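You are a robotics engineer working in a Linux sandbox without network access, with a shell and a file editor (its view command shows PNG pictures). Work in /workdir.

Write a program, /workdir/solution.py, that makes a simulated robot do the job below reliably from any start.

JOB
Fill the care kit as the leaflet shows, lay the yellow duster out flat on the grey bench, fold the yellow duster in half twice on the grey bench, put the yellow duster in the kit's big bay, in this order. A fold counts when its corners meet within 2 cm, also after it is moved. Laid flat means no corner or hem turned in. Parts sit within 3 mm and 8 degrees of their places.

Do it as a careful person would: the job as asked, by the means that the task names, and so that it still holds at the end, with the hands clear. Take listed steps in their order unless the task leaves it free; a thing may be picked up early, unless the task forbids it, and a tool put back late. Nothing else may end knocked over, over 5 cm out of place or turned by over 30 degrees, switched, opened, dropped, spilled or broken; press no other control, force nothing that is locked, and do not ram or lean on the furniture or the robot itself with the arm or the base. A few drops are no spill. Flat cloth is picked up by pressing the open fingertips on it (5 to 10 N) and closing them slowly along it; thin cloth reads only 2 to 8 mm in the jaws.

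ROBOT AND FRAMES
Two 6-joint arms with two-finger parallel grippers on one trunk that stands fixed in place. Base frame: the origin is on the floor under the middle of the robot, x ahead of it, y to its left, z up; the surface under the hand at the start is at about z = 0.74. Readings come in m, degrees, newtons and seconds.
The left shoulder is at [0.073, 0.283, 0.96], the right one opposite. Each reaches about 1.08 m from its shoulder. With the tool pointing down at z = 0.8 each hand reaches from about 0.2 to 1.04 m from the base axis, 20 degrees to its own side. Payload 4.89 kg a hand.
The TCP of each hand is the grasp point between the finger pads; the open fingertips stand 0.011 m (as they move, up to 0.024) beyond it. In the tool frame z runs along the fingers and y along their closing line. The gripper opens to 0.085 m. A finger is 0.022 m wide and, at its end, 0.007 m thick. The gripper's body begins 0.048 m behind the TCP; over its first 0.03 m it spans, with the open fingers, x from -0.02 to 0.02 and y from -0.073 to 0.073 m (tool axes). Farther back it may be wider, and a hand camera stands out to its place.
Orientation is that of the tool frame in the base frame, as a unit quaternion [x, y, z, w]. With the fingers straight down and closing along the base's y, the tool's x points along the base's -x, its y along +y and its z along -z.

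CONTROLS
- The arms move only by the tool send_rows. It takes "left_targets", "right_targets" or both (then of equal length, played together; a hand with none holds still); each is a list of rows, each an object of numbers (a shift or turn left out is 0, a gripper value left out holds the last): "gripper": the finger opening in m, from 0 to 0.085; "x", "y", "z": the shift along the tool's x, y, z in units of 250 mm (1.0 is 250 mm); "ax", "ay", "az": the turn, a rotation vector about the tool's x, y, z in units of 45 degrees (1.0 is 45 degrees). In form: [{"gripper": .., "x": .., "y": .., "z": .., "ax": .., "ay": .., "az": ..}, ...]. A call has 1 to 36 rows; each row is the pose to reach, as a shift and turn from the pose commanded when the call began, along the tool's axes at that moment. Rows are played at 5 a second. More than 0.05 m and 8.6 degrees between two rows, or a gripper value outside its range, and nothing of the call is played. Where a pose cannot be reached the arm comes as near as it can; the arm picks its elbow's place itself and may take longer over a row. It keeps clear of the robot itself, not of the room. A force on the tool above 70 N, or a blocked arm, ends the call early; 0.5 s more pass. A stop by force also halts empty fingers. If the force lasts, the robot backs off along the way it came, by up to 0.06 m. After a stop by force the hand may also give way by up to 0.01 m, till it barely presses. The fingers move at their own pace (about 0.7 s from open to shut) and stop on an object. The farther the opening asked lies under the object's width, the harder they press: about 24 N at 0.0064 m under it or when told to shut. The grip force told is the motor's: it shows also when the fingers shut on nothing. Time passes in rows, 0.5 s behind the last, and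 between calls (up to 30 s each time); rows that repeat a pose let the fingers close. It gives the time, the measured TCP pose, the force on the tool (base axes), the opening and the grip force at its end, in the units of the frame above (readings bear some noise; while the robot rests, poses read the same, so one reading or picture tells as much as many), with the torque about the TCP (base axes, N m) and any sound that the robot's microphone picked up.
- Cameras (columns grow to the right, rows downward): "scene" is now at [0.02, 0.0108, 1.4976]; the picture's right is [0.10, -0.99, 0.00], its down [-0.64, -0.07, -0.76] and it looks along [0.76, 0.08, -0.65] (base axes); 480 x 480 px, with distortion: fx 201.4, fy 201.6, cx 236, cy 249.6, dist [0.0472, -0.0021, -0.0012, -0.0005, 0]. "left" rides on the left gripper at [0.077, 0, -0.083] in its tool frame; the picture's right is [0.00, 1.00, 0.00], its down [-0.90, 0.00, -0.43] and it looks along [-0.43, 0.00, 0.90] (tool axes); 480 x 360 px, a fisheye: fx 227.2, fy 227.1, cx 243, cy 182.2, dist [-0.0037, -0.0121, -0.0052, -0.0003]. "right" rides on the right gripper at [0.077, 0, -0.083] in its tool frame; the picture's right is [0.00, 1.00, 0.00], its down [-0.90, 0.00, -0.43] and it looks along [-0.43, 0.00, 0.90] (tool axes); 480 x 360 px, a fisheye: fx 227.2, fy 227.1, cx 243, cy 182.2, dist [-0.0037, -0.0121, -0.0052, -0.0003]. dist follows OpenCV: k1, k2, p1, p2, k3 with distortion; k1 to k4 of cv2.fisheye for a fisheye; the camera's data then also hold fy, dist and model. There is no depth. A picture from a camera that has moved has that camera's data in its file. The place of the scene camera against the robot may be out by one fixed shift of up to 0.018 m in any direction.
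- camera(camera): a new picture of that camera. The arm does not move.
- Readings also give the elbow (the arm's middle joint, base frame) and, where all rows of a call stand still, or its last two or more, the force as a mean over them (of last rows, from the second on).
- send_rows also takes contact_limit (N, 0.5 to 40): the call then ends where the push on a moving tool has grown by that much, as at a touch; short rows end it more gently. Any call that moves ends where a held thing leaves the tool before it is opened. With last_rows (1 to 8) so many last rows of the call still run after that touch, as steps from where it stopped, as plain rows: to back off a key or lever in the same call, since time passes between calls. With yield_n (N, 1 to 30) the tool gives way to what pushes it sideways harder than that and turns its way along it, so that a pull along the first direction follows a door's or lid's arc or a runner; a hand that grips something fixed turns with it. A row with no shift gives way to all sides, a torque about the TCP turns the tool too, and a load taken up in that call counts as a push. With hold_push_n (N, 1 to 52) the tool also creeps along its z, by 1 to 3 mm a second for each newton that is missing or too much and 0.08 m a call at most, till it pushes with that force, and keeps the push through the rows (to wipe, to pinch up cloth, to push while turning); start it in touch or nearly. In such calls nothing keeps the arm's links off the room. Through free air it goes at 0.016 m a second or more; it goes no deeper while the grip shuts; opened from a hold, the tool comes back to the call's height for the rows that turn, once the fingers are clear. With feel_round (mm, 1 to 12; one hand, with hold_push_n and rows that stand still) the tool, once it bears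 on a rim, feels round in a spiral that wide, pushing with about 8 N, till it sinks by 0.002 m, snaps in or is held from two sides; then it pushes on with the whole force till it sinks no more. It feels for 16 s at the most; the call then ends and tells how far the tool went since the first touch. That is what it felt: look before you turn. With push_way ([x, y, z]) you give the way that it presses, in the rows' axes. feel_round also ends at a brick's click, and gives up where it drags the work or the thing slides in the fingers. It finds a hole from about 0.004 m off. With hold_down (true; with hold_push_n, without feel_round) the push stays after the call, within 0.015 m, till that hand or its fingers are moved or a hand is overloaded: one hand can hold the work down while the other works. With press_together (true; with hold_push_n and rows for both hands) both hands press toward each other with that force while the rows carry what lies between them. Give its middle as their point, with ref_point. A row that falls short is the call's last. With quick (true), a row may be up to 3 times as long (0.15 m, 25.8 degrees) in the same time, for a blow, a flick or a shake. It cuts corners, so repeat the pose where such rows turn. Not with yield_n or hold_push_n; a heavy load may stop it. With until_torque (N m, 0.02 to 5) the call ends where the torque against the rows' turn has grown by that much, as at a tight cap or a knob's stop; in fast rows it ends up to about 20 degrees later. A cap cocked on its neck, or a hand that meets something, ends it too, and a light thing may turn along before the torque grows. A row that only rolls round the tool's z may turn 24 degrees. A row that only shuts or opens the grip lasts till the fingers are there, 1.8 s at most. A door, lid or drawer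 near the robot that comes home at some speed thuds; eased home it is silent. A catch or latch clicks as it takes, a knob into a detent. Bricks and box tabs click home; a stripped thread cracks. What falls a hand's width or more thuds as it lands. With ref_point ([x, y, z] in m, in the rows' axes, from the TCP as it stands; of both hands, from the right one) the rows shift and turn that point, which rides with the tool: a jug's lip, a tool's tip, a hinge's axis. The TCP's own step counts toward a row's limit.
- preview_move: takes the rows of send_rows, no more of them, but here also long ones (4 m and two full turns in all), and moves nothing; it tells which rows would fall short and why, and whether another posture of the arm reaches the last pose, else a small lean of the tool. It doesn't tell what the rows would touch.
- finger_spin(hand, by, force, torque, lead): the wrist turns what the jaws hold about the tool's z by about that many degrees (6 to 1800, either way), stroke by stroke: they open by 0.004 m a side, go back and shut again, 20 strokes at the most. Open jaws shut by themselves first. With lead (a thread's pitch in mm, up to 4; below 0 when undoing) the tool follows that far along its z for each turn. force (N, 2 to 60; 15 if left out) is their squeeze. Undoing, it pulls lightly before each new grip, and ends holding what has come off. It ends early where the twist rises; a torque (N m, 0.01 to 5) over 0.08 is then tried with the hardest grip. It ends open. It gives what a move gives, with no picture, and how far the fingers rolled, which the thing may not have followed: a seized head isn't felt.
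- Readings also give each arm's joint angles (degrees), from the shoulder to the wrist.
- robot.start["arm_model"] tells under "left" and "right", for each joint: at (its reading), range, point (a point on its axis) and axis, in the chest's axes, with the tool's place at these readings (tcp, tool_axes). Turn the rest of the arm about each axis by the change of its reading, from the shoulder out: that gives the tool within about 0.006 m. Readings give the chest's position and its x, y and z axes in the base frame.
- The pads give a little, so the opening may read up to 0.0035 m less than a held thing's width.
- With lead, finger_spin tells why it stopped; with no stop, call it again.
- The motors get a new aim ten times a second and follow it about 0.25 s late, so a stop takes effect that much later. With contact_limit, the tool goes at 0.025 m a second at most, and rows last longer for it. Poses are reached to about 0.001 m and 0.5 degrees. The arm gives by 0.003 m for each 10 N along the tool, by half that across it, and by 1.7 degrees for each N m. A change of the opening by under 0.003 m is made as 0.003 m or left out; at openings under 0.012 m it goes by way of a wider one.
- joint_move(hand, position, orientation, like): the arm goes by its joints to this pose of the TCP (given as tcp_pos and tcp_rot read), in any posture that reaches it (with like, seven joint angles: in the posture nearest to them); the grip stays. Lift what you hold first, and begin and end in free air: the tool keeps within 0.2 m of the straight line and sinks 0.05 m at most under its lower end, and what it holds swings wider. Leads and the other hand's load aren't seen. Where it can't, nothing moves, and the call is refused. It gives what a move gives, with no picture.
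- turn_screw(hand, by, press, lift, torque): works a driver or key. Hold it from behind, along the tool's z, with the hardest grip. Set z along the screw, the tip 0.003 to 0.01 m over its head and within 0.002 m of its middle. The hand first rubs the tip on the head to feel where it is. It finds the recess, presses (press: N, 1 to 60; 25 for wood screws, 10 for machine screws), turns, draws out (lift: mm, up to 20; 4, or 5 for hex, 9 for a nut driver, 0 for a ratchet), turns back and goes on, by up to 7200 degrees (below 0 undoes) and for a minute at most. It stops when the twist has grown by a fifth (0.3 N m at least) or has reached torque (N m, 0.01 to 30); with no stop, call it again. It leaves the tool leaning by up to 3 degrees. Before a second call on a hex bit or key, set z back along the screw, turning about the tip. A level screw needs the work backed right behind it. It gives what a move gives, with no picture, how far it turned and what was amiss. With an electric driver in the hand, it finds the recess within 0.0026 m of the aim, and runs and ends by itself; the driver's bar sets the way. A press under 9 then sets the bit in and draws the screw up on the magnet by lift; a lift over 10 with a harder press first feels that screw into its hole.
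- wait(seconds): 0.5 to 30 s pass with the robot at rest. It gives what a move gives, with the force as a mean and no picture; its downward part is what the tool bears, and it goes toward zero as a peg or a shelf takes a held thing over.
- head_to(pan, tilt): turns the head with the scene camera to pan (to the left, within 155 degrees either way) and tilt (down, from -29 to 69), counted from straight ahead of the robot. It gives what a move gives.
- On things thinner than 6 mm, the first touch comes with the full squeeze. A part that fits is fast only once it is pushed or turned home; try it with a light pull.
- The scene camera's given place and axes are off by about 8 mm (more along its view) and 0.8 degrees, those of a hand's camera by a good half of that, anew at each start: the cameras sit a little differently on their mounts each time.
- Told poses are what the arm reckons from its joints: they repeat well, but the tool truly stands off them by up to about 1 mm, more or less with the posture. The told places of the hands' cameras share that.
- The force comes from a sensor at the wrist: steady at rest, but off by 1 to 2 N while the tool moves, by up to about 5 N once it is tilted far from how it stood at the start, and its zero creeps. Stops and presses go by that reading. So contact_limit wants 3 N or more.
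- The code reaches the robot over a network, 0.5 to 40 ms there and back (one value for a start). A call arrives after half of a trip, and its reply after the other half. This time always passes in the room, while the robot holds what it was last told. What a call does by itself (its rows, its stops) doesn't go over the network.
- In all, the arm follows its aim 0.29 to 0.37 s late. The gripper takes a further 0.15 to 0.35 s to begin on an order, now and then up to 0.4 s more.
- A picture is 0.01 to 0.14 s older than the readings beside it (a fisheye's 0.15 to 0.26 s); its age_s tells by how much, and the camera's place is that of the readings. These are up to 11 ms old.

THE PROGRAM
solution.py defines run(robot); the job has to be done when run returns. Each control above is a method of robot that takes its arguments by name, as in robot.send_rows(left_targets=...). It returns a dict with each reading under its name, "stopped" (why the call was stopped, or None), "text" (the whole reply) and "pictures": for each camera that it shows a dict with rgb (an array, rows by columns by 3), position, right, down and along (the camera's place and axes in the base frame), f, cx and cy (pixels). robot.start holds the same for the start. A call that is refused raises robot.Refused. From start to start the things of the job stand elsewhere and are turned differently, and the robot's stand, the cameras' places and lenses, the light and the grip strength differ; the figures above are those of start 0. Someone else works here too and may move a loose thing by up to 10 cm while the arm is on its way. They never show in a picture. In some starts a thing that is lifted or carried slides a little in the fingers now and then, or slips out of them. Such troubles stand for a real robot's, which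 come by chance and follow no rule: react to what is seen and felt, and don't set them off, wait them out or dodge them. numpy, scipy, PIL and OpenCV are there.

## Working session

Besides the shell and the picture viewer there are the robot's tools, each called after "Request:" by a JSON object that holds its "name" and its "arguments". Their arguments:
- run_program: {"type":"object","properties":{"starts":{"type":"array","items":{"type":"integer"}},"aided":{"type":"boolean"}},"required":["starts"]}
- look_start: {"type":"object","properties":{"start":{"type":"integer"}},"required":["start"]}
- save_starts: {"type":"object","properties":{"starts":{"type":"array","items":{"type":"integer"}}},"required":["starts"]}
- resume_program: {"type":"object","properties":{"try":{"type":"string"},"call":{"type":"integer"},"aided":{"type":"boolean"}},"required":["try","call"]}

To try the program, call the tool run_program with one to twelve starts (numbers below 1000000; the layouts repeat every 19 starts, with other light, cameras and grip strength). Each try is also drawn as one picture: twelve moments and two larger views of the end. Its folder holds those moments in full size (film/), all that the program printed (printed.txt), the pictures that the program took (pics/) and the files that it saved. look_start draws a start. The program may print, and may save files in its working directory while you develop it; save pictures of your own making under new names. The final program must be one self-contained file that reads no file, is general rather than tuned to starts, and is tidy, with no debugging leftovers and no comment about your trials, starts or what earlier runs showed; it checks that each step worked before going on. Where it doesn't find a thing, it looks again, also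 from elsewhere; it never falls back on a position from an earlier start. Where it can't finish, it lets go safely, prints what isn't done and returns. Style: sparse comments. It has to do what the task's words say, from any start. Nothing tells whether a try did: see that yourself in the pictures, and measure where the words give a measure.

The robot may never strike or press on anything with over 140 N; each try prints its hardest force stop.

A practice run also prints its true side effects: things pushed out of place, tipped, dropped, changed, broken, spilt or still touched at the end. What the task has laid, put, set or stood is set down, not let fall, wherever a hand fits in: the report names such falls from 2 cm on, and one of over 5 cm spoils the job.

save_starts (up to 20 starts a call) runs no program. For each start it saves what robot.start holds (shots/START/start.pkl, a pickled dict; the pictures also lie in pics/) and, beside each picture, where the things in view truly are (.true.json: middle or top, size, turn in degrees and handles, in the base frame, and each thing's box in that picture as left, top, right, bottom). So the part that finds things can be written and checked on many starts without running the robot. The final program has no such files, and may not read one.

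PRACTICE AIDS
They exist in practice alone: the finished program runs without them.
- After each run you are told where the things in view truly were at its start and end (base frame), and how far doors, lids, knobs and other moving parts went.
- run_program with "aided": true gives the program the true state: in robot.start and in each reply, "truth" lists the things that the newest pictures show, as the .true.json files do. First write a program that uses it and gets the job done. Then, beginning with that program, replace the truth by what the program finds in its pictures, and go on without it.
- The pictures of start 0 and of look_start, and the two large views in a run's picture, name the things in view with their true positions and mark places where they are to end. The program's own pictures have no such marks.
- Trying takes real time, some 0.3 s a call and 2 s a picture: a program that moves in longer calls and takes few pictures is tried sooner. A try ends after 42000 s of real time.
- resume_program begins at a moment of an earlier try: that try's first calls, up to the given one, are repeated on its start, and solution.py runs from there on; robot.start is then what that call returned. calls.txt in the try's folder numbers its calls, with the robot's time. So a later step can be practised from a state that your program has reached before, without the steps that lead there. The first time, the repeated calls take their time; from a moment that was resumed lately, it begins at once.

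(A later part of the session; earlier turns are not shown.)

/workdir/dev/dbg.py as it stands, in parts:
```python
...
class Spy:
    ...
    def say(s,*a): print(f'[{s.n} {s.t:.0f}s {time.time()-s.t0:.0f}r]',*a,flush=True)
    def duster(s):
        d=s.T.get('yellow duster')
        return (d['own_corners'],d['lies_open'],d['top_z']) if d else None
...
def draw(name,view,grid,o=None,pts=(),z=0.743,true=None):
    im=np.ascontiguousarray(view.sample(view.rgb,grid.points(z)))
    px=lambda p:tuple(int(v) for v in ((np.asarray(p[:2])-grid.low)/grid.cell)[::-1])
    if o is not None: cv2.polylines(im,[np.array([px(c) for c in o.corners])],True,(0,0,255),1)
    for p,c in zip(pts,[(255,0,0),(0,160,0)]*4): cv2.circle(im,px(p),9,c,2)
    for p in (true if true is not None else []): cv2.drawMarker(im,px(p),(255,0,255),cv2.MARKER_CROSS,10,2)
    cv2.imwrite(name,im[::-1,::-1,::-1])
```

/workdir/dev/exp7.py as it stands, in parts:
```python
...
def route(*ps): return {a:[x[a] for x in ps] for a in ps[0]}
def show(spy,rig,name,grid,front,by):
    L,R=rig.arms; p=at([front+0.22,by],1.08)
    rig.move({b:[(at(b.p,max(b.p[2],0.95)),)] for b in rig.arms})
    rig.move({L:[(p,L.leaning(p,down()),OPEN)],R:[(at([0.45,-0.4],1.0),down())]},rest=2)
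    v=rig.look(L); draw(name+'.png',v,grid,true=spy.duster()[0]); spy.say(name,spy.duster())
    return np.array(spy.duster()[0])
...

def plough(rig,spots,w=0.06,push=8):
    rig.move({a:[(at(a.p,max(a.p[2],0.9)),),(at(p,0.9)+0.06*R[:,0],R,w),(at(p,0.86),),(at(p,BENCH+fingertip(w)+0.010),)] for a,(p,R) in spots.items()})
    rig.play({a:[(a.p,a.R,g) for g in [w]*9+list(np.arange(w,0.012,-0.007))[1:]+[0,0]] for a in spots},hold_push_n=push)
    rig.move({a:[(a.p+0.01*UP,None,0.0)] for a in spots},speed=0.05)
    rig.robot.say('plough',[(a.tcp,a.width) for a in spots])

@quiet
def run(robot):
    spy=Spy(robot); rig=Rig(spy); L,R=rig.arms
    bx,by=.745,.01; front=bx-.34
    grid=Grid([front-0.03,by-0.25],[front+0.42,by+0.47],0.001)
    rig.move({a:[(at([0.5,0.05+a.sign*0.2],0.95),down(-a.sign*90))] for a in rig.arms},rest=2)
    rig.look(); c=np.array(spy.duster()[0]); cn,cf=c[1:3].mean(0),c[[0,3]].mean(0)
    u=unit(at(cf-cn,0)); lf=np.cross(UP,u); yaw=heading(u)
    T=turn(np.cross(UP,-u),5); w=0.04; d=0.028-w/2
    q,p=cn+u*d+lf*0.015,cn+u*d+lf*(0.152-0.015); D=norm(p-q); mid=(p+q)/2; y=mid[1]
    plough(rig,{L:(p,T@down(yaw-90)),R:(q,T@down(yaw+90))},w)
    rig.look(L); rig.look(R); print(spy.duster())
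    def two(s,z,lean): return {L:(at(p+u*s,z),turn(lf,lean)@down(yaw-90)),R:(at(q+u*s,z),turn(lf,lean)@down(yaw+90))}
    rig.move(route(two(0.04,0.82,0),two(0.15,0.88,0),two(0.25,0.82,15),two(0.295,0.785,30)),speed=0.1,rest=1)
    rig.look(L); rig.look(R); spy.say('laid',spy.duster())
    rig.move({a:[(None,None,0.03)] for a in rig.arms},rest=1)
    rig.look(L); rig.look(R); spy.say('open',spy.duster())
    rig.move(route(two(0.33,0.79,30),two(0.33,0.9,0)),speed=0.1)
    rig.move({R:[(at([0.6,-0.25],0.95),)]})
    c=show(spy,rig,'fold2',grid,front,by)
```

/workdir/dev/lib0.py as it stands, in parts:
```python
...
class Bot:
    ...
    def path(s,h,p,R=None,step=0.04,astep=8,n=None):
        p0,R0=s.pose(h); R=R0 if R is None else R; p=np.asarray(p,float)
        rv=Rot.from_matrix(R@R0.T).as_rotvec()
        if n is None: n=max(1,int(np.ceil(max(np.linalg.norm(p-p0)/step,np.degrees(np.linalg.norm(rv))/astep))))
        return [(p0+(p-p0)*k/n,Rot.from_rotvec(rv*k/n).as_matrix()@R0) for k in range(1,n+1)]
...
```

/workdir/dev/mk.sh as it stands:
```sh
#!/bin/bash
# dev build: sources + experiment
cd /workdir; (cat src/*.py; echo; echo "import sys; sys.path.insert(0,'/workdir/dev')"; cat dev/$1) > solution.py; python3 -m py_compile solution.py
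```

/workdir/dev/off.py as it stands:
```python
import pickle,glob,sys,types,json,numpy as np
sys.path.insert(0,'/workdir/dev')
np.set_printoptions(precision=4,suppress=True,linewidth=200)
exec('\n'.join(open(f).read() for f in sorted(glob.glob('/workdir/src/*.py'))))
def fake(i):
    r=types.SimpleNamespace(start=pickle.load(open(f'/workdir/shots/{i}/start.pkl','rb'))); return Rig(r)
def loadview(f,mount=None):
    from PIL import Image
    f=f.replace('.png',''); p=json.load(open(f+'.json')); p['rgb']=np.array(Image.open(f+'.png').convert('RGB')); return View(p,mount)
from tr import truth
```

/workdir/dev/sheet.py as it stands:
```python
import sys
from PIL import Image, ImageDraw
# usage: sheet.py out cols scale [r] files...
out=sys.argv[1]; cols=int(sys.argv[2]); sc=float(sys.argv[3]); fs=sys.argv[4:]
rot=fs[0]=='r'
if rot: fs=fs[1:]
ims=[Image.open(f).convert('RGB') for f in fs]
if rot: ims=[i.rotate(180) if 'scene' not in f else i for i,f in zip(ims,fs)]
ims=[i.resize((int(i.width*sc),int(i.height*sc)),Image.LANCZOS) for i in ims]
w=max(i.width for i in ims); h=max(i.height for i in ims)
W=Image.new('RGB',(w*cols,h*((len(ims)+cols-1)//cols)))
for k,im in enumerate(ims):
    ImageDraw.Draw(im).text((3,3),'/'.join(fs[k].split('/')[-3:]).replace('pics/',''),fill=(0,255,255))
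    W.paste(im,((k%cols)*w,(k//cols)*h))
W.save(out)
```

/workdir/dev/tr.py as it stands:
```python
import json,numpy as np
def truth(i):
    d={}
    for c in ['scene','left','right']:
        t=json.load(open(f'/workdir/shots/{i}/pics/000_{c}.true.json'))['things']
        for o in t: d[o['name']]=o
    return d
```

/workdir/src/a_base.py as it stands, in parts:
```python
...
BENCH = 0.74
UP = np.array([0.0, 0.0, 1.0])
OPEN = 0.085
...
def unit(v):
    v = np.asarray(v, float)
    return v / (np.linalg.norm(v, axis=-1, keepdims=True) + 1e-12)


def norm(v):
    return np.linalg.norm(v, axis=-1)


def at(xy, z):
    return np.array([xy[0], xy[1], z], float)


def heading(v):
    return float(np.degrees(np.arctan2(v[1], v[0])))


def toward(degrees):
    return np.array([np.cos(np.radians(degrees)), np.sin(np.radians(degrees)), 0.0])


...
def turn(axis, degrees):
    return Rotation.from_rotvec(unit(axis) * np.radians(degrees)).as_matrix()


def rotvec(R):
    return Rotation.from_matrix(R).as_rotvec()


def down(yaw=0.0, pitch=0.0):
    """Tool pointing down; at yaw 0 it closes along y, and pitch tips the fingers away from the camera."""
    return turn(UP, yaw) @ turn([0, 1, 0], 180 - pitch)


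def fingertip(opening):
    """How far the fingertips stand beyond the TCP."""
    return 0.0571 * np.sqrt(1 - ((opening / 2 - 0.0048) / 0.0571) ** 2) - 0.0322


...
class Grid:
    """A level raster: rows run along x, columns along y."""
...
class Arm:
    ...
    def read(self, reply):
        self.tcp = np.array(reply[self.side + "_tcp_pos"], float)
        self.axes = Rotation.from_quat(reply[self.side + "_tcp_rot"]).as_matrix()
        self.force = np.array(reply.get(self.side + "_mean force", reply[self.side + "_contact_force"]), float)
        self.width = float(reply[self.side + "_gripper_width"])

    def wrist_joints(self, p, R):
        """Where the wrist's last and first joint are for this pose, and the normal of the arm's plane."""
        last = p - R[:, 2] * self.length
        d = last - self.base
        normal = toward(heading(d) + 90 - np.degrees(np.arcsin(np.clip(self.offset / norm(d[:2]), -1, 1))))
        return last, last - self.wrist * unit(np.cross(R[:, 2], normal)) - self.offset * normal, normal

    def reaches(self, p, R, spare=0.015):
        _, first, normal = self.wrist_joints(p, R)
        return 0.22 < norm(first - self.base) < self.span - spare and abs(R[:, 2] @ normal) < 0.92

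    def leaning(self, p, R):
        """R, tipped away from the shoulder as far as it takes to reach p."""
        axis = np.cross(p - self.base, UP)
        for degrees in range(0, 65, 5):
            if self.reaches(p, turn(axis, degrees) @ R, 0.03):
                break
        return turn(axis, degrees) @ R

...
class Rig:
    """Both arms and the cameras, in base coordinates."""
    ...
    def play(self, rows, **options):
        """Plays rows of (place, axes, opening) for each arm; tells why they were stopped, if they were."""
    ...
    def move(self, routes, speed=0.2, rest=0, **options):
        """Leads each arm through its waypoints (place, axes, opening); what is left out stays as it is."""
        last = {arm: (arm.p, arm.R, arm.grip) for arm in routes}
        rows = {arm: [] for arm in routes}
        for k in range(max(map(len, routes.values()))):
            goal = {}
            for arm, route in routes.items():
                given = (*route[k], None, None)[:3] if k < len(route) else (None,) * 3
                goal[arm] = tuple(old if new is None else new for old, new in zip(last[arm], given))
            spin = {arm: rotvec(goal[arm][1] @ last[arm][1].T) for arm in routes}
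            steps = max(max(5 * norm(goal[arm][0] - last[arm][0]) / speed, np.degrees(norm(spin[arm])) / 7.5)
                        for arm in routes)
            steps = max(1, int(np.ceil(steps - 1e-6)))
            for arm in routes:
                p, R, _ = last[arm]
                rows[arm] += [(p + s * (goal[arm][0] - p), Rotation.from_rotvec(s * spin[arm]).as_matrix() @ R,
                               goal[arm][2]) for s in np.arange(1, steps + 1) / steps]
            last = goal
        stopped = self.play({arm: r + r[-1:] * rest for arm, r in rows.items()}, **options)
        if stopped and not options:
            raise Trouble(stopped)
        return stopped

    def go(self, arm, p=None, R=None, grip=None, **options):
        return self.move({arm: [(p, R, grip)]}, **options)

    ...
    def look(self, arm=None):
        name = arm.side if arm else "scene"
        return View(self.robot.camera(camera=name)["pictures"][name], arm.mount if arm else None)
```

View /workdir/dev/a.png

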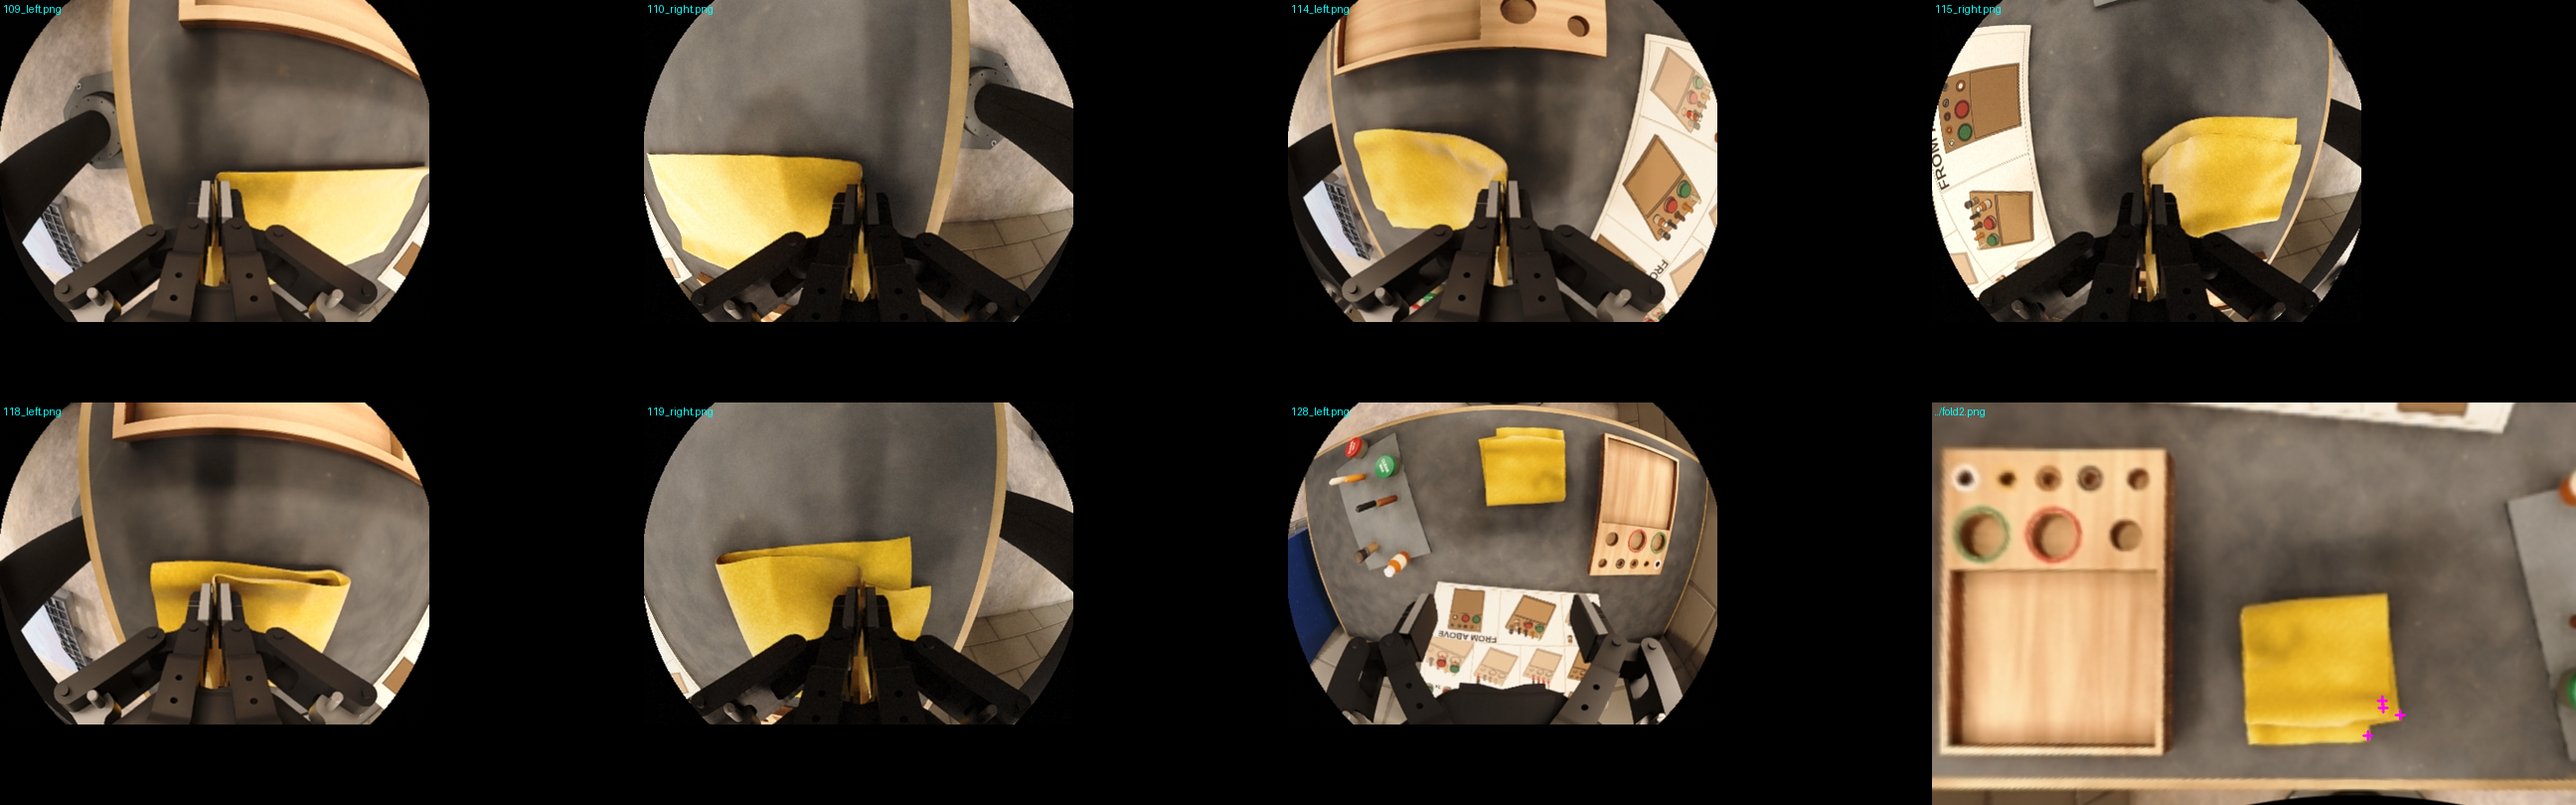

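```bash
cd /workdir; sed -i "s/^ims=\[Image.open/import os\nfs=[f for f in fs if os.path.exists(f)]\nims=[Image.open/" dev/sheet.py; python3 - <<'EOF'
import sys; sys.path.insert(0,'dev')
from off import *
rig=fake(2); L,R=rig.arms
for i in range(19):
    T=truth(i); bx,by,_=T['grey bench']['top']; lf=T['care kit leaflet']; bd=T['polish parts board']
    out=[]
    y=np.clip(0,by-0.08,by+0.1)
    for a in rig.arms:
        Rr=turn([0,1,0],5)@down(-a.sign*90)
        xs=[x for x in np.arange(0.6,1.1,0.002) if a.reaches(at([x,y+a.sign*0.06],0.775),Rr,0.003)]
        out.append(round(max(xs)-(bx-0.34),3))
    print(i,bx,by,out,'leaf',np.array(lf['middle'][:2])-[bx,by],lf.get('size'),'board',np.array(bd['middle'][:2])-[bx,by])
EOF
```

```text
Traceback (most recent call last):
  File "<stdin>", line 5, in <module>
KeyError: 'care kit leaflet'
```

```bash
cd /workdir; python3 - <<'EOF'
import sys; sys.path.insert(0,'dev')
from off import *
rig=fake(2); L,R=rig.arms
for i in range(19):
    T=truth(i); bx,by,_=T['grey bench']['top']; lf=T.get('care kit leaflet'); bd=T.get('polish parts board')
    out=[]
    y=np.clip(0,by-0.08,by+0.1)
    for a in rig.arms:
        Rr=turn([0,1,0],5)@down(-a.sign*90)
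        xs=[x for x in np.arange(0.6,1.1,0.002) if a.reaches(at([x,y+a.sign*0.06],0.775),Rr,0.003)]
        out.append(float(round(max(xs)-(bx-0.34),3)))
    print(i,bx,by,out,'leaf',lf and np.array(lf['middle'][:2])-[bx,by],'board',bd and np.array(bd['middle'][:2])-[bx,by])
print(lf)
EOF
```

```text
Traceback (most recent call last):
  File "<stdin>", line 12, in <module>
KeyError: 'middle'
```

```bash
cd /workdir; python3 - <<'EOF'
import sys; sys.path.insert(0,'dev')
from off import *
rig=fake(2); L,R=rig.arms
m=lambda t:t and np.array((t.get('middle') or t.get('top'))[:2])
for i in range(19):
    T=truth(i); bx,by,_=T['grey bench']['top']; lf=T.get('care kit leaflet'); bd=T.get('polish parts board')
    out=[]
    y=np.clip(0,by-0.08,by+0.1)
    for a in rig.arms:
        Rr=turn([0,1,0],5)@down(-a.sign*90)
        xs=[x for x in np.arange(0.6,1.1,0.002) if a.reaches(at([x,y+a.sign*0.06],0.775),Rr,0.003)]
        out.append(float(round(max(xs)-(bx-0.34),3)))
    print(i,bx,by,out,'leaf',lf and m(lf)-[bx,by],'board',bd and m(bd)-[bx,by])
print(T.keys()); print(T['green wax tin'],T['yellow duster'])
EOF
```

```text
Traceback (most recent call last):
  File "<stdin>", line 13, in <module>
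  File "<stdin>", line 4, in <lambda>
TypeError: 'NoneType' object is not subscriptable
```

```bash
cd /workdir; python3 - <<'EOF'
import sys; sys.path.insert(0,'dev')
from off import *
rig=fake(2); L,R=rig.arms
for i in range(19):
    T=truth(i); bx,by,_=T['grey bench']['top']
    out=[]
    y=np.clip(0,by-0.08,by+0.1)
    for a in rig.arms:
        Rr=turn([0,1,0],5)@down(-a.sign*90)
        xs=[x for x in np.arange(0.6,1.1,0.002) if a.reaches(at([x,y+a.sign*0.06],0.775),Rr,0.003)]
        out.append(float(round(max(xs)-(bx-0.34),3)))
    print(i,bx,by,out)
for k in ('green wax tin','yellow duster','care kit leaflet','polish parts board','oil bottle'): print(T.get(k))
EOF
```

```text
0 0.845 0.11 [0.393, 0.367]
1 0.845 0.11 [0.393, 0.367]
2 0.745 0.01 [0.481, 0.481]
3 0.845 0.06 [0.381, 0.381]
4 0.745 0.01 [0.481, 0.481]
5 0.695 0.06 [0.531, 0.531]
6 0.895 -0.04 [0.331, 0.331]
7 0.695 -0.04 [0.531, 0.531]
8 0.795 0.01 [0.431, 0.431]
9 0.795 -0.04 [0.431, 0.431]
10 0.695 0.01 [0.531, 0.531]
11 0.795 -0.04 [0.431, 0.431]
12 0.895 0.11 [0.343, 0.317]
13 0.795 0.01 [0.431, 0.431]
14 0.795 0.01 [0.431, 0.431]
15 0.745 0.11 [0.493, 0.467]
16 0.745 -0.09 [0.481, 0.481]
17 0.845 -0.09 [0.381, 0.381]
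18 0.845 0.11 [0.393, 0.367]
{'name': 'green wax tin', 'centre': [0.832, -0.272, 0.766], 'size': [0.05, 0.05, 0.036], 'yaw': -69.0, 'tilt': 0, 'foot_top_z': [0.748, 0.784], 'box': [187, 201, 215, 232]}
{'name': 'yellow duster', 'centre': [0.685, 0.13, 0.759], 'corners': [[0.612, 0.211, 0.745], [0.634, 0.048, 0.763], [0.783, 0.082, 0.744], [0.765, 0.178, 0.761]], 'top_z': 0.789, 'own_corners': [[0.742, 0.178, 0.741], [0.783, 0.082, 0.744], [0.675, 0.172, 0.785], [0.612, 0.211, 0.745]], 'lies_open': 0.22, 'box': [365, 100, 437, 188]}
None
{'name': 'polish parts board', 'centre': [0.713, -0.21, 0.744], 'size': [0.21, 0.3, 0.008], 'yaw': -89.0, 'tilt': 0, 'foot_top_z': [0.74, 0.748], 'box': [162, 68, 296, 224]}
{'name': 'oil bottle', 'centre': [0.794, -0.188, 0.79], 'size': [0.034, 0.034, 0.084], 'yaw': 20.0, 'tilt': 0, 'foot_top_z': [0.748, 0.832], 'box': [235, 186, 255, 225]}
```

```bash
cd /workdir; python3 - <<'EOF'
s=open('src/a_base.py').read()
s=s.replace('''    def leaning(self''','''    def roll(self, p, R):
        normal = self.wrist_joints(p, R)[2]
        return heading([normal @ R[:, 1], normal @ -R[:, 0] * -1 * -1])

    def between(self, start, goal):
        """The turn that it takes, and the poses on the way; the wrist rolls the way that its range allows."""
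        (p, R), (q, S) = start[:2], goal[:2]
        axis = np.cross(R[:, 2], S[:, 2])
        tilt = heading([R[:, 2] @ S[:, 2], norm(axis)])
        spin = heading((S[:, 0] @ turn(axis, tilt) @ R)[:2])
        spin += 360 * round((self.roll(p, R) - self.roll(q, S) - spin) / 360)
        return np.hypot(tilt, spin), lambda s: (p + s * (q - p), turn(axis, s * tilt) @ R @ turn(UP, s * spin))

    def leaning(self''').replace("normal @ -R[:, 0] * -1 * -1","-normal @ R[:, 0]")
s=s.replace('''            spin = {arm: rotvec(goal[arm][1] @ last[arm][1].T) for arm in routes}
            steps = max(max(5 * norm(goal[arm][0] - last[arm][0]) / speed, np.degrees(norm(spin[arm])) / 7.5)
                        for arm in routes)
''','''            ways = {arm: arm.between(last[arm], goal[arm]) for arm in routes}
            steps = max(max(5 * norm(goal[arm][0] - last[arm][0]) / speed, ways[arm][0] / 8) for arm in routes)
''').replace('''                p, R, _ = last[arm]
                rows[arm] += [(p + s * (goal[arm][0] - p), Rotation.from_rotvec(s * spin[arm]).as_matrix() @ R,
                               goal[arm][2]) for s in np.arange(1, steps + 1) / steps]
''','''                rows[arm] += [(*ways[arm][1](s), goal[arm][2]) for s in np.arange(1, steps + 1) / steps]
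''')
s=s.replace('''        return 0.22 < norm(first - self.base) < self.span - spare and abs(R[:, 2] @ normal) < 0.92''','''        return (0.22 < norm(first - self.base) < self.span - spare and abs(R[:, 2] @ normal) < 0.92
                and abs(self.roll(p, R)) < 168)''')
s=s.replace('''            if self.reaches(p, turn(axis, degrees) @ R, 0.03):''','''            if norm(self.wrist_joints(p, turn(axis, degrees) @ R)[1] - self.base) < self.span - spare:''').replace("def leaning(self, p, R):","def leaning(self, p, R, spare=0.02):").replace("range(0, 65, 5)","range(0, 65, 2)")
open('src/a_base.py','w').write(s)
EOF
python3 - <<'EOF'
import sys; sys.path.insert(0,'dev')
from off import *
rig=fake(2); L,R=rig.arms
p=at([0.6,0.1],0.9)
for a in rig.arms: print([round(a.roll(p,down(y)),1) for y in (0,40,-40,140,-140,180)], a.roll(a.p,a.R))
t,f=L.between((p,down(140)),(p,down(-170,20))); print(t,[round(L.roll(*f(s))) for s in np.linspace(0,1,7)], np.abs(f(1)[1]-down(-170,20)).max())
t,f=L.between((p,down(10)),(p,down(10))); print(t, np.abs(f(1)[1]-down(10)).max())
EOF
```

```text
[18.3, 58.3, -21.7, 158.3, -121.7, -161.7] 2.9224381093103937
[-33.7, 6.3, -73.7, 106.3, -173.7, 146.3] 6.900885521254774
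310.64449133989905 [158, 106, 54, 1, -51, -104, -156] 5.389300117286666e-12
7.607343775333369e-16 4.171805023723673e-29
```

```bash
cd /workdir; python3 - <<'EOF'
s=open('dev/expc.py').read()
s=s[:s.index('def plough')]+'''
def plough(rig,spots,w=0.04,push=8):
    """spots: arm -> (place on the edge, inward, yaw, tilt)"""
    bite=0.028
    P={a:(e+u*(bite-w/2),turn(np.cross(UP,-u),tilt)@down(yaw),u) for a,(e,u,yaw,tilt) in spots.items()}
    rig.move({a:[(at(a.p,max(a.p[2],0.9)),),(at(p,0.9)+(len(P)>1)*0.06*R[:,0],R,w),(at(p,0.86),),(at(p-R[:,2]*0.03,BENCH+fingertip(w)+0.010),)] for a,(p,R,u) in P.items()},rest=2)
    rig.play({a:[(a.p+P[a][2]*(w-g)/2,a.R,g) for g in [w]*9+list(np.arange(w,0.012,-0.007))[1:]+[0,0]] for a in spots},hold_push_n=push)
    rig.move({a:[(a.p+0.01*UP,None,0.0)] for a in spots},speed=0.05)
    rig.robot.say('plough',[(a.tcp,a.width) for a in spots])
'''
open('dev/expc.py','w').write(s)
open('dev/exp7.py','w').write(s+'''
@quiet
def run(robot):
    spy=Spy(robot); rig=Rig(spy); L,R=rig.arms
    bx,by=.745,.01; front=bx-.34
    grid=Grid([front-0.03,by-0.25],[front+0.42,by+0.47],0.001)
    rig.move({a:[(at([0.5,0.05+a.sign*0.2],0.95),down(-a.sign*90))] for a in rig.arms},rest=2)
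    rig.look(); c=np.array(spy.duster()[0]); cn,cf=c[1:3].mean(0),c[[0,3]].mean(0)
    u=unit(at(cf-cn,0)); lf=np.cross(UP,u); yaw=heading(u)
    q,p=cf+lf*0.015,cf+lf*(0.152-0.015); S=norm(cf-cn)
    plough(rig,{L:(p,-u,yaw-90,5),R:(q,-u,yaw+90,5)})
    rig.look(L); rig.look(R); print(spy.duster())
    def two(s,z,lean):
        T=turn(lf,-lean); return {a:(at(x-u*s,z)-(T@-UP)*0.024,T@down(yaw-a.sign*90)) for a,x in ((L,p),(R,q))}
    rig.move(route(two(0.07,0.80,0),two(0.16,0.865,0),two(S-0.07,0.80,15),two(S-0.028,0.762,30)),speed=0.1,rest=1)
    rig.look(L); rig.look(R); spy.say('laid',spy.duster())
    rig.move({a:[(None,None,0.03)] for a in rig.arms},rest=1)
    rig.look(L); rig.look(R); spy.say('open',spy.duster())
    rig.move(route(two(S+0.015,0.765,30),two(S+0.015,0.88,0)),speed=0.1)
    rig.move({R:[(at([0.5,-0.25],0.95),)]})
    c=show(spy,rig,'fold2',grid,front,by)
    # transfer
    C=c.mean(0); C[1]=c[:,1].min(); C[0]=c[:,0].max()
    plough(rig,{L:(C+u*0.016,lf,yaw+180,9)}); rig.look(L); print(spy.duster())
    rig.move({L:[(at(L.p+[0.05,0.04,0],0.87),),(at(L.p+[0.06,0.05,0],0.99),)]},speed=0.1,rest=2); rig.look(); spy.say('hang',spy.duster())
    bay=np.array([bx-0.201,by+0.325,0]); end=bay+[0.0775-0.016,0.0775-0.028,0]; d=toward(45)
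    rig.move({L:[(at(end-d*0.28,0.99),down(0)),(at(end-d*0.27,0.975),)]},speed=0.1,rest=3); rig.look(); spy.say('hang',spy.duster())
    rig.move({L:[(at(end-d*0.17,0.94),),(at(end-d*0.03,0.80),),(at(end,0.785),)]},speed=0.08,rest=1); rig.look(); rig.look(L); spy.say('laid',spy.duster())
    rig.move({L:[(None,None,0.04)]},rest=1); rig.go(L,at(L.p,0.92))
    p=at(bay+[0.05,0,0],1.0); rig.go(L,p,L.leaning(p,down()),OPEN,rest=2); v=rig.look(L); draw('bay.png',v,grid,true=spy.duster()[0],z=0.75); spy.say(spy.duster())
''')
EOF
dev/mk.sh exp7.py
```

```text
(no output)
```

Request:
{"name": "resume_program", "arguments": {"try": "017_start2", "call": 78, "aided": true}}

```text
start 2: the program ran to its end; ended at 219 s after 33 calls; force stops 0; side effects: none; picture: runs/020_start2/film.png
truly, at the start (base frame, m): green wax tin middle [0.511, -0.24, 0.766], turned 22.0 degrees; red wax tin middle [0.444, -0.337, 0.764], turned 176.0 degrees; oil bottle middle [0.732, -0.236, 0.79], turned -5.0 degrees; cream filler stick middle [0.514, -0.383, 0.783], turned -76.0 degrees; orange filler stick middle [0.52, -0.326, 0.783], turned -76.0 degrees; brown filler stick middle [0.586, -0.238, 0.783], turned -76.0 degrees; black filler stick middle [0.591, -0.3, 0.783], turned -76.0 degrees; round wax brush middle [0.699, -0.319, 0.788], turned 16.0 degrees; yellow duster middle [0.604, -0.014, 0.762], its own corners [[0.658, 0.052, 0.741], [0.701, -0.037, 0.741], [0.585, 0.015, 0.797], [0.57, 0.09, 0.741]], 20% lying open; grey bench top [0.745, 0.01, 0.74], turned -90.0 degrees; kit's big bay top [0.544, 0.335, 0.746], turned -90.0 degrees; polish parts board middle [0.601, -0.298, 0.744], turned -76.0 degrees; care kit tray middle [0.605, 0.335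, 0.751], turned -90.0 degrees; care kit leaflet middle [0.915, 0.045, 0.873], turned -95.0 degrees
truly, at the end (base frame, m): green wax tin middle [0.511, -0.24, 0.766], turned 22.0 degrees; red wax tin middle [0.444, -0.337, 0.764], turned 176.0 degrees; oil bottle middle [0.732, -0.236, 0.79], turned -5.0 degrees; cream filler stick middle [0.514, -0.383, 0.783], turned -76.0 degrees; orange filler stick middle [0.52, -0.326, 0.783], turned -76.0 degrees; brown filler stick middle [0.586, -0.238, 0.783], turned -76.0 degrees; black filler stick middle [0.591, -0.3, 0.783], turned -76.0 degrees; round wax brush middle [0.699, -0.319, 0.788], turned 16.0 degrees; yellow duster middle [0.517, 0.052, 0.746], its own corners [[0.422, -0.014, 0.754], [0.438, -0.032, 0.744], [0.433, -0.026, 0.741], [0.617, 0.082, 0.741]], 28% lying open; grey bench top [0.745, 0.01, 0.74], turned -90.0 degrees; kit's big bay top [0.544, 0.335, 0.746], turned -90.0 degrees; care kit tray middle [0.605, 0.335, 0.751], turned -90.0 degrees; polish parts board middle [0.601, -0.298, 0.744], turned -76.0 degrees
```

```bash
cd /workdir; cat runs/020_start2/log.txt | cut -c1-260; cd runs/020_start2/pics; python3 /workdir/dev/sheet.py /workdir/dev/a.png 4 0.66 $(ls *left.png *right.png | sort | tail -10) ../fold2.png ../bay.png
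```

```text
[5 172s 29r] plough [(array([0.7194, 0.1117, 0.772 ]), 0.002), (array([ 0.7203, -0.009 ,  0.7717]), 0.0024)]
([[0.719, -0.018, 0.762], [0.439, -0.03, 0.744], [0.434, -0.025, 0.741], [0.739, -0.01, 0.744]], 0.47, 0.762)
[10 177s 58r] laid ([[0.452, -0.02, 0.772], [0.438, -0.031, 0.745], [0.433, -0.026, 0.741], [0.617, 0.082, 0.741]], 0.27, 0.775)
[13 178s 68r] open ([[0.434, -0.009, 0.775], [0.438, -0.031, 0.744], [0.433, -0.026, 0.741], [0.617, 0.082, 0.741]], 0.27, 0.775)
[18 188s 79r] fold2 ([[0.422, -0.014, 0.754], [0.438, -0.032, 0.744], [0.433, -0.026, 0.741], [0.617, 0.082, 0.741]], 0.28, 0.775)
[21 199s 90r] plough [(array([ 0.6323, -0.0067,  0.7733]), 0.0)]
([[0.422, -0.014, 0.754], [0.438, -0.032, 0.744], [0.433, -0.026, 0.741], [0.617, 0.082, 0.741]], 0.28, 0.775)
[24 202s 96r] hang ([[0.422, -0.014, 0.754], [0.438, -0.032, 0.744], [0.433, -0.026, 0.741], [0.617, 0.082, 0.741]], 0.28, 0.775)
[26 208s 104r] hang ([[0.422, -0.014, 0.754], [0.438, -0.032, 0.744], [0.433, -0.026, 0.741], [0.617, 0.082, 0.741]], 0.28, 0.775)
[29 214s 111r] laid ([[0.422, -0.014, 0.754], [0.438, -0.032, 0.744], [0.433, -0.026, 0.741], [0.617, 0.082, 0.741]], 0.28, 0.775)
[33 219s 116r] ([[0.422, -0.014, 0.754], [0.438, -0.032, 0.744], [0.433, -0.026, 0.741], [0.617, 0.082, 0.741]], 0.28, 0.775)
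```

View /workdir/dev/a.png

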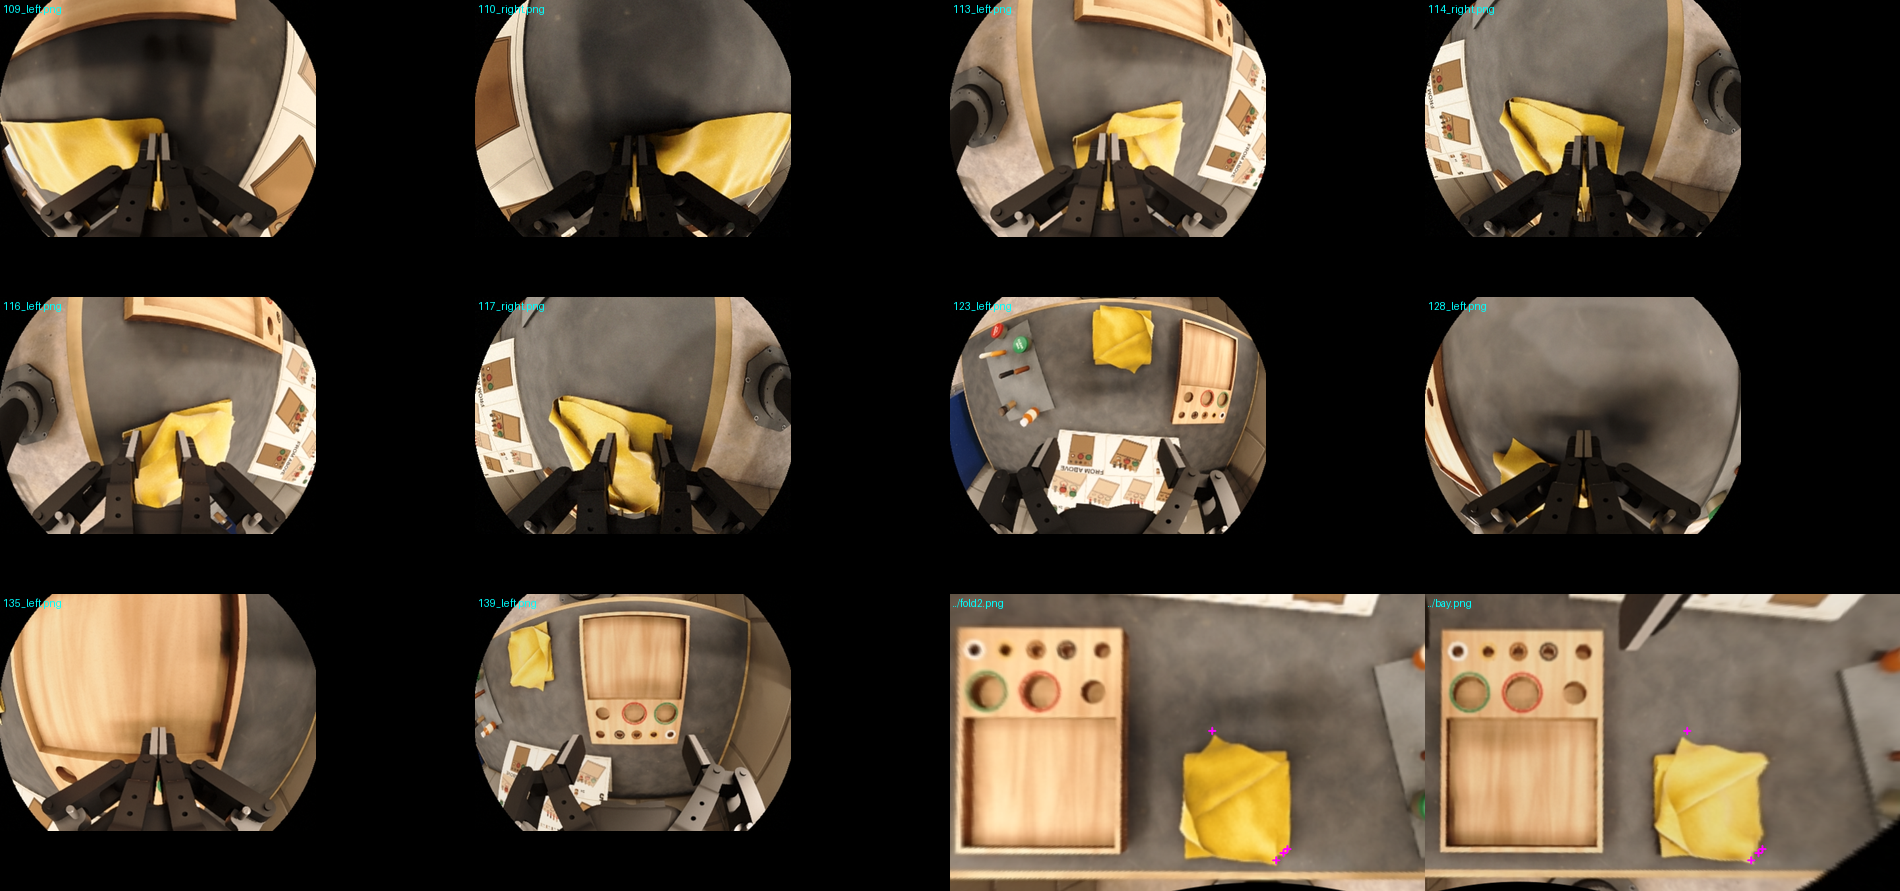

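```bash
cd /workdir; python3 - <<'EOF'
s=open('dev/expc.py').read()
s=s[:s.index('def plough')]+'''
def plough(rig,spots,bite=0.045,push=8):
    """spots: arm -> (place on the edge, inward, yaw, tilt)"""
    w=bite+0.011
    P={a:(e+u*(bite-w/2),turn(np.cross(UP,-u),tilt)@down(yaw),u) for a,(e,u,yaw,tilt) in spots.items()}
    rig.move({a:[(at(a.p,max(a.p[2],0.9)),),(at(p,0.9)+(len(P)>1)*0.06*R[:,0],R,w),(at(p,0.86),),(at(p-R[:,2]*0.03,BENCH+fingertip(w)+0.008),)] for a,(p,R,u) in P.items()},rest=2)
    G=[w]*10+list(np.arange(w,0.012,-0.004))[1:]+[0,0,0]
    rig.play({a:[(a.p+P[a][2]*(w-h)/2,a.R,g) for g,h in zip(G,[w]+G)] for a in spots},hold_push_n=push)
    rig.move({a:[(a.p+0.01*UP,None,0.0)] for a in spots},speed=0.05)
    rig.robot.say('plough',[(a.tcp,a.width) for a in spots])
'''
open('dev/expc.py','w').write(s)
t=open('dev/exp7.py').read(); t=t[t.index('@quiet'):]
t=t.replace("yaw-90,5),R:(q,-u,yaw+90,5)","yaw-90,3.5),R:(q,-u,yaw+90,3.5)").replace("two(S-0.07,0.80,15),two(S-0.028,0.762,30)","two(S-0.08,0.80,15),two(S-0.04,0.765,30)").replace("(None,None,0.03)] for","(None,None,0.05)] for").replace("yaw+180,9)","yaw+180,6)").replace("0.0775-0.028","0.0775-0.045")
t=t.replace("    # transfer\n","    if np.ptp(c[:,:2],axis=0).max()>0.04: return\n")
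open('dev/exp7.py','w').write(s+t)
EOF
dev/mk.sh exp7.py
```

```text
(no output)
```

Request:
{"name": "resume_program", "arguments": {"try": "017_start2", "call": 78, "aided": true}}

```text
start 2: the program ran to its end; ended at 224 s after 33 calls; force stops 0; side effects: none; picture: runs/021_start2/film.png
truly, at the start (base frame, m): green wax tin middle [0.511, -0.24, 0.766], turned 22.0 degrees; red wax tin middle [0.444, -0.337, 0.764], turned 176.0 degrees; oil bottle middle [0.732, -0.236, 0.79], turned -5.0 degrees; cream filler stick middle [0.514, -0.383, 0.783], turned -76.0 degrees; orange filler stick middle [0.52, -0.326, 0.783], turned -76.0 degrees; brown filler stick middle [0.586, -0.238, 0.783], turned -76.0 degrees; black filler stick middle [0.591, -0.3, 0.783], turned -76.0 degrees; round wax brush middle [0.699, -0.319, 0.788], turned 16.0 degrees; yellow duster middle [0.604, -0.014, 0.762], its own corners [[0.658, 0.052, 0.741], [0.701, -0.037, 0.741], [0.585, 0.015, 0.797], [0.57, 0.09, 0.741]], 20% lying open; grey bench top [0.745, 0.01, 0.74], turned -90.0 degrees; kit's big bay top [0.544, 0.335, 0.746], turned -90.0 degrees; polish parts board middle [0.601, -0.298, 0.744], turned -76.0 degrees; care kit tray middle [0.605, 0.335, 0.751], turned -90.0 degrees; care kit leaflet middle [0.915, 0.045, 0.873], turned -95.0 degrees
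truly, at the end (base frame, m): green wax tin middle [0.511, -0.24, 0.766], turned 22.0 degrees; red wax tin middle [0.444, -0.337, 0.764], turned 176.0 degrees; oil bottle middle [0.732, -0.236, 0.79], turned -5.0 degrees; cream filler stick middle [0.514, -0.383, 0.783], turned -76.0 degrees; orange filler stick middle [0.52, -0.326, 0.783], turned -76.0 degrees; brown filler stick middle [0.586, -0.238, 0.783], turned -76.0 degrees; black filler stick middle [0.591, -0.3, 0.783], turned -76.0 degrees; round wax brush middle [0.699, -0.319, 0.788], turned 16.0 degrees; yellow duster middle [0.552, 0.314, 0.762], its own corners [[0.642, 0.398, 0.775], [0.635, 0.38, 0.747], [0.534, 0.219, 0.776], [0.631, 0.385, 0.786]], 24% lying open; grey bench top [0.745, 0.01, 0.74], turned -90.0 degrees; kit's big bay top [0.544, 0.335, 0.746], turned -90.0 degrees; care kit tray middle [0.605, 0.335, 0.751], turned -90.0 degrees; polish parts board middle [0.601, -0.298, 0.744], turned -76.0 degrees
```

```bash
cd /workdir; cat runs/021_start2/log.txt | cut -c1-260; cd runs/021_start2/pics; python3 /workdir/dev/sheet.py /workdir/dev/a.png 4 0.66 $(ls *left.png *right.png | sort | awk -F_ '$1>105') ../fold2.png ../bay.png
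```

```text
[5 176s 55r] plough [(array([0.7025, 0.1128, 0.7719]), 0.0044), (array([ 0.7023, -0.01  ,  0.7725]), 0.0048)]
([[0.703, -0.028, 0.754], [0.441, -0.031, 0.744], [0.436, -0.027, 0.741], [0.702, -0.018, 0.751]], 0.44, 0.771)
[10 180s 87r] laid ([[0.469, -0.029, 0.77], [0.441, -0.031, 0.743], [0.436, -0.027, 0.741], [0.47, -0.019, 0.766]], 0.25, 0.784)
[13 182s 95r] open ([[0.465, -0.018, 0.777], [0.439, -0.031, 0.747], [0.436, -0.027, 0.741], [0.464, -0.014, 0.771]], 0.25, 0.777)
[18 191s 105r] fold2 ([[0.427, -0.028, 0.76], [0.439, -0.031, 0.746], [0.436, -0.027, 0.741], [0.447, -0.021, 0.762]], 0.26, 0.767)
[21 204s 150r] plough [(array([0.4641, 0.011 , 0.7748]), 0.006)]
([[0.436, -0.004, 0.77], [0.443, 0.009, 0.755], [0.444, 0.011, 0.757], [0.45, 0.025, 0.784]], 0.24, 0.784)
[24 208s 173r] hang ([[0.496, 0.047, 0.981], [0.503, 0.059, 0.967], [0.503, 0.061, 0.969], [0.508, 0.075, 0.997]], 0.12, 0.997)
[26 214s 211r] hang ([[0.433, 0.193, 0.976], [0.438, 0.18, 0.953], [0.486, 0.206, 0.755], [0.435, 0.163, 0.984]], 0.1, 0.984)
[29 220s 248r] laid ([[0.622, 0.385, 0.785], [0.628, 0.37, 0.76], [0.534, 0.219, 0.776], [0.622, 0.353, 0.792]], 0.22, 0.796)
[33 224s 263r] ([[0.642, 0.398, 0.775], [0.635, 0.38, 0.747], [0.534, 0.219, 0.776], [0.631, 0.385, 0.786]], 0.24, 0.793)
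```

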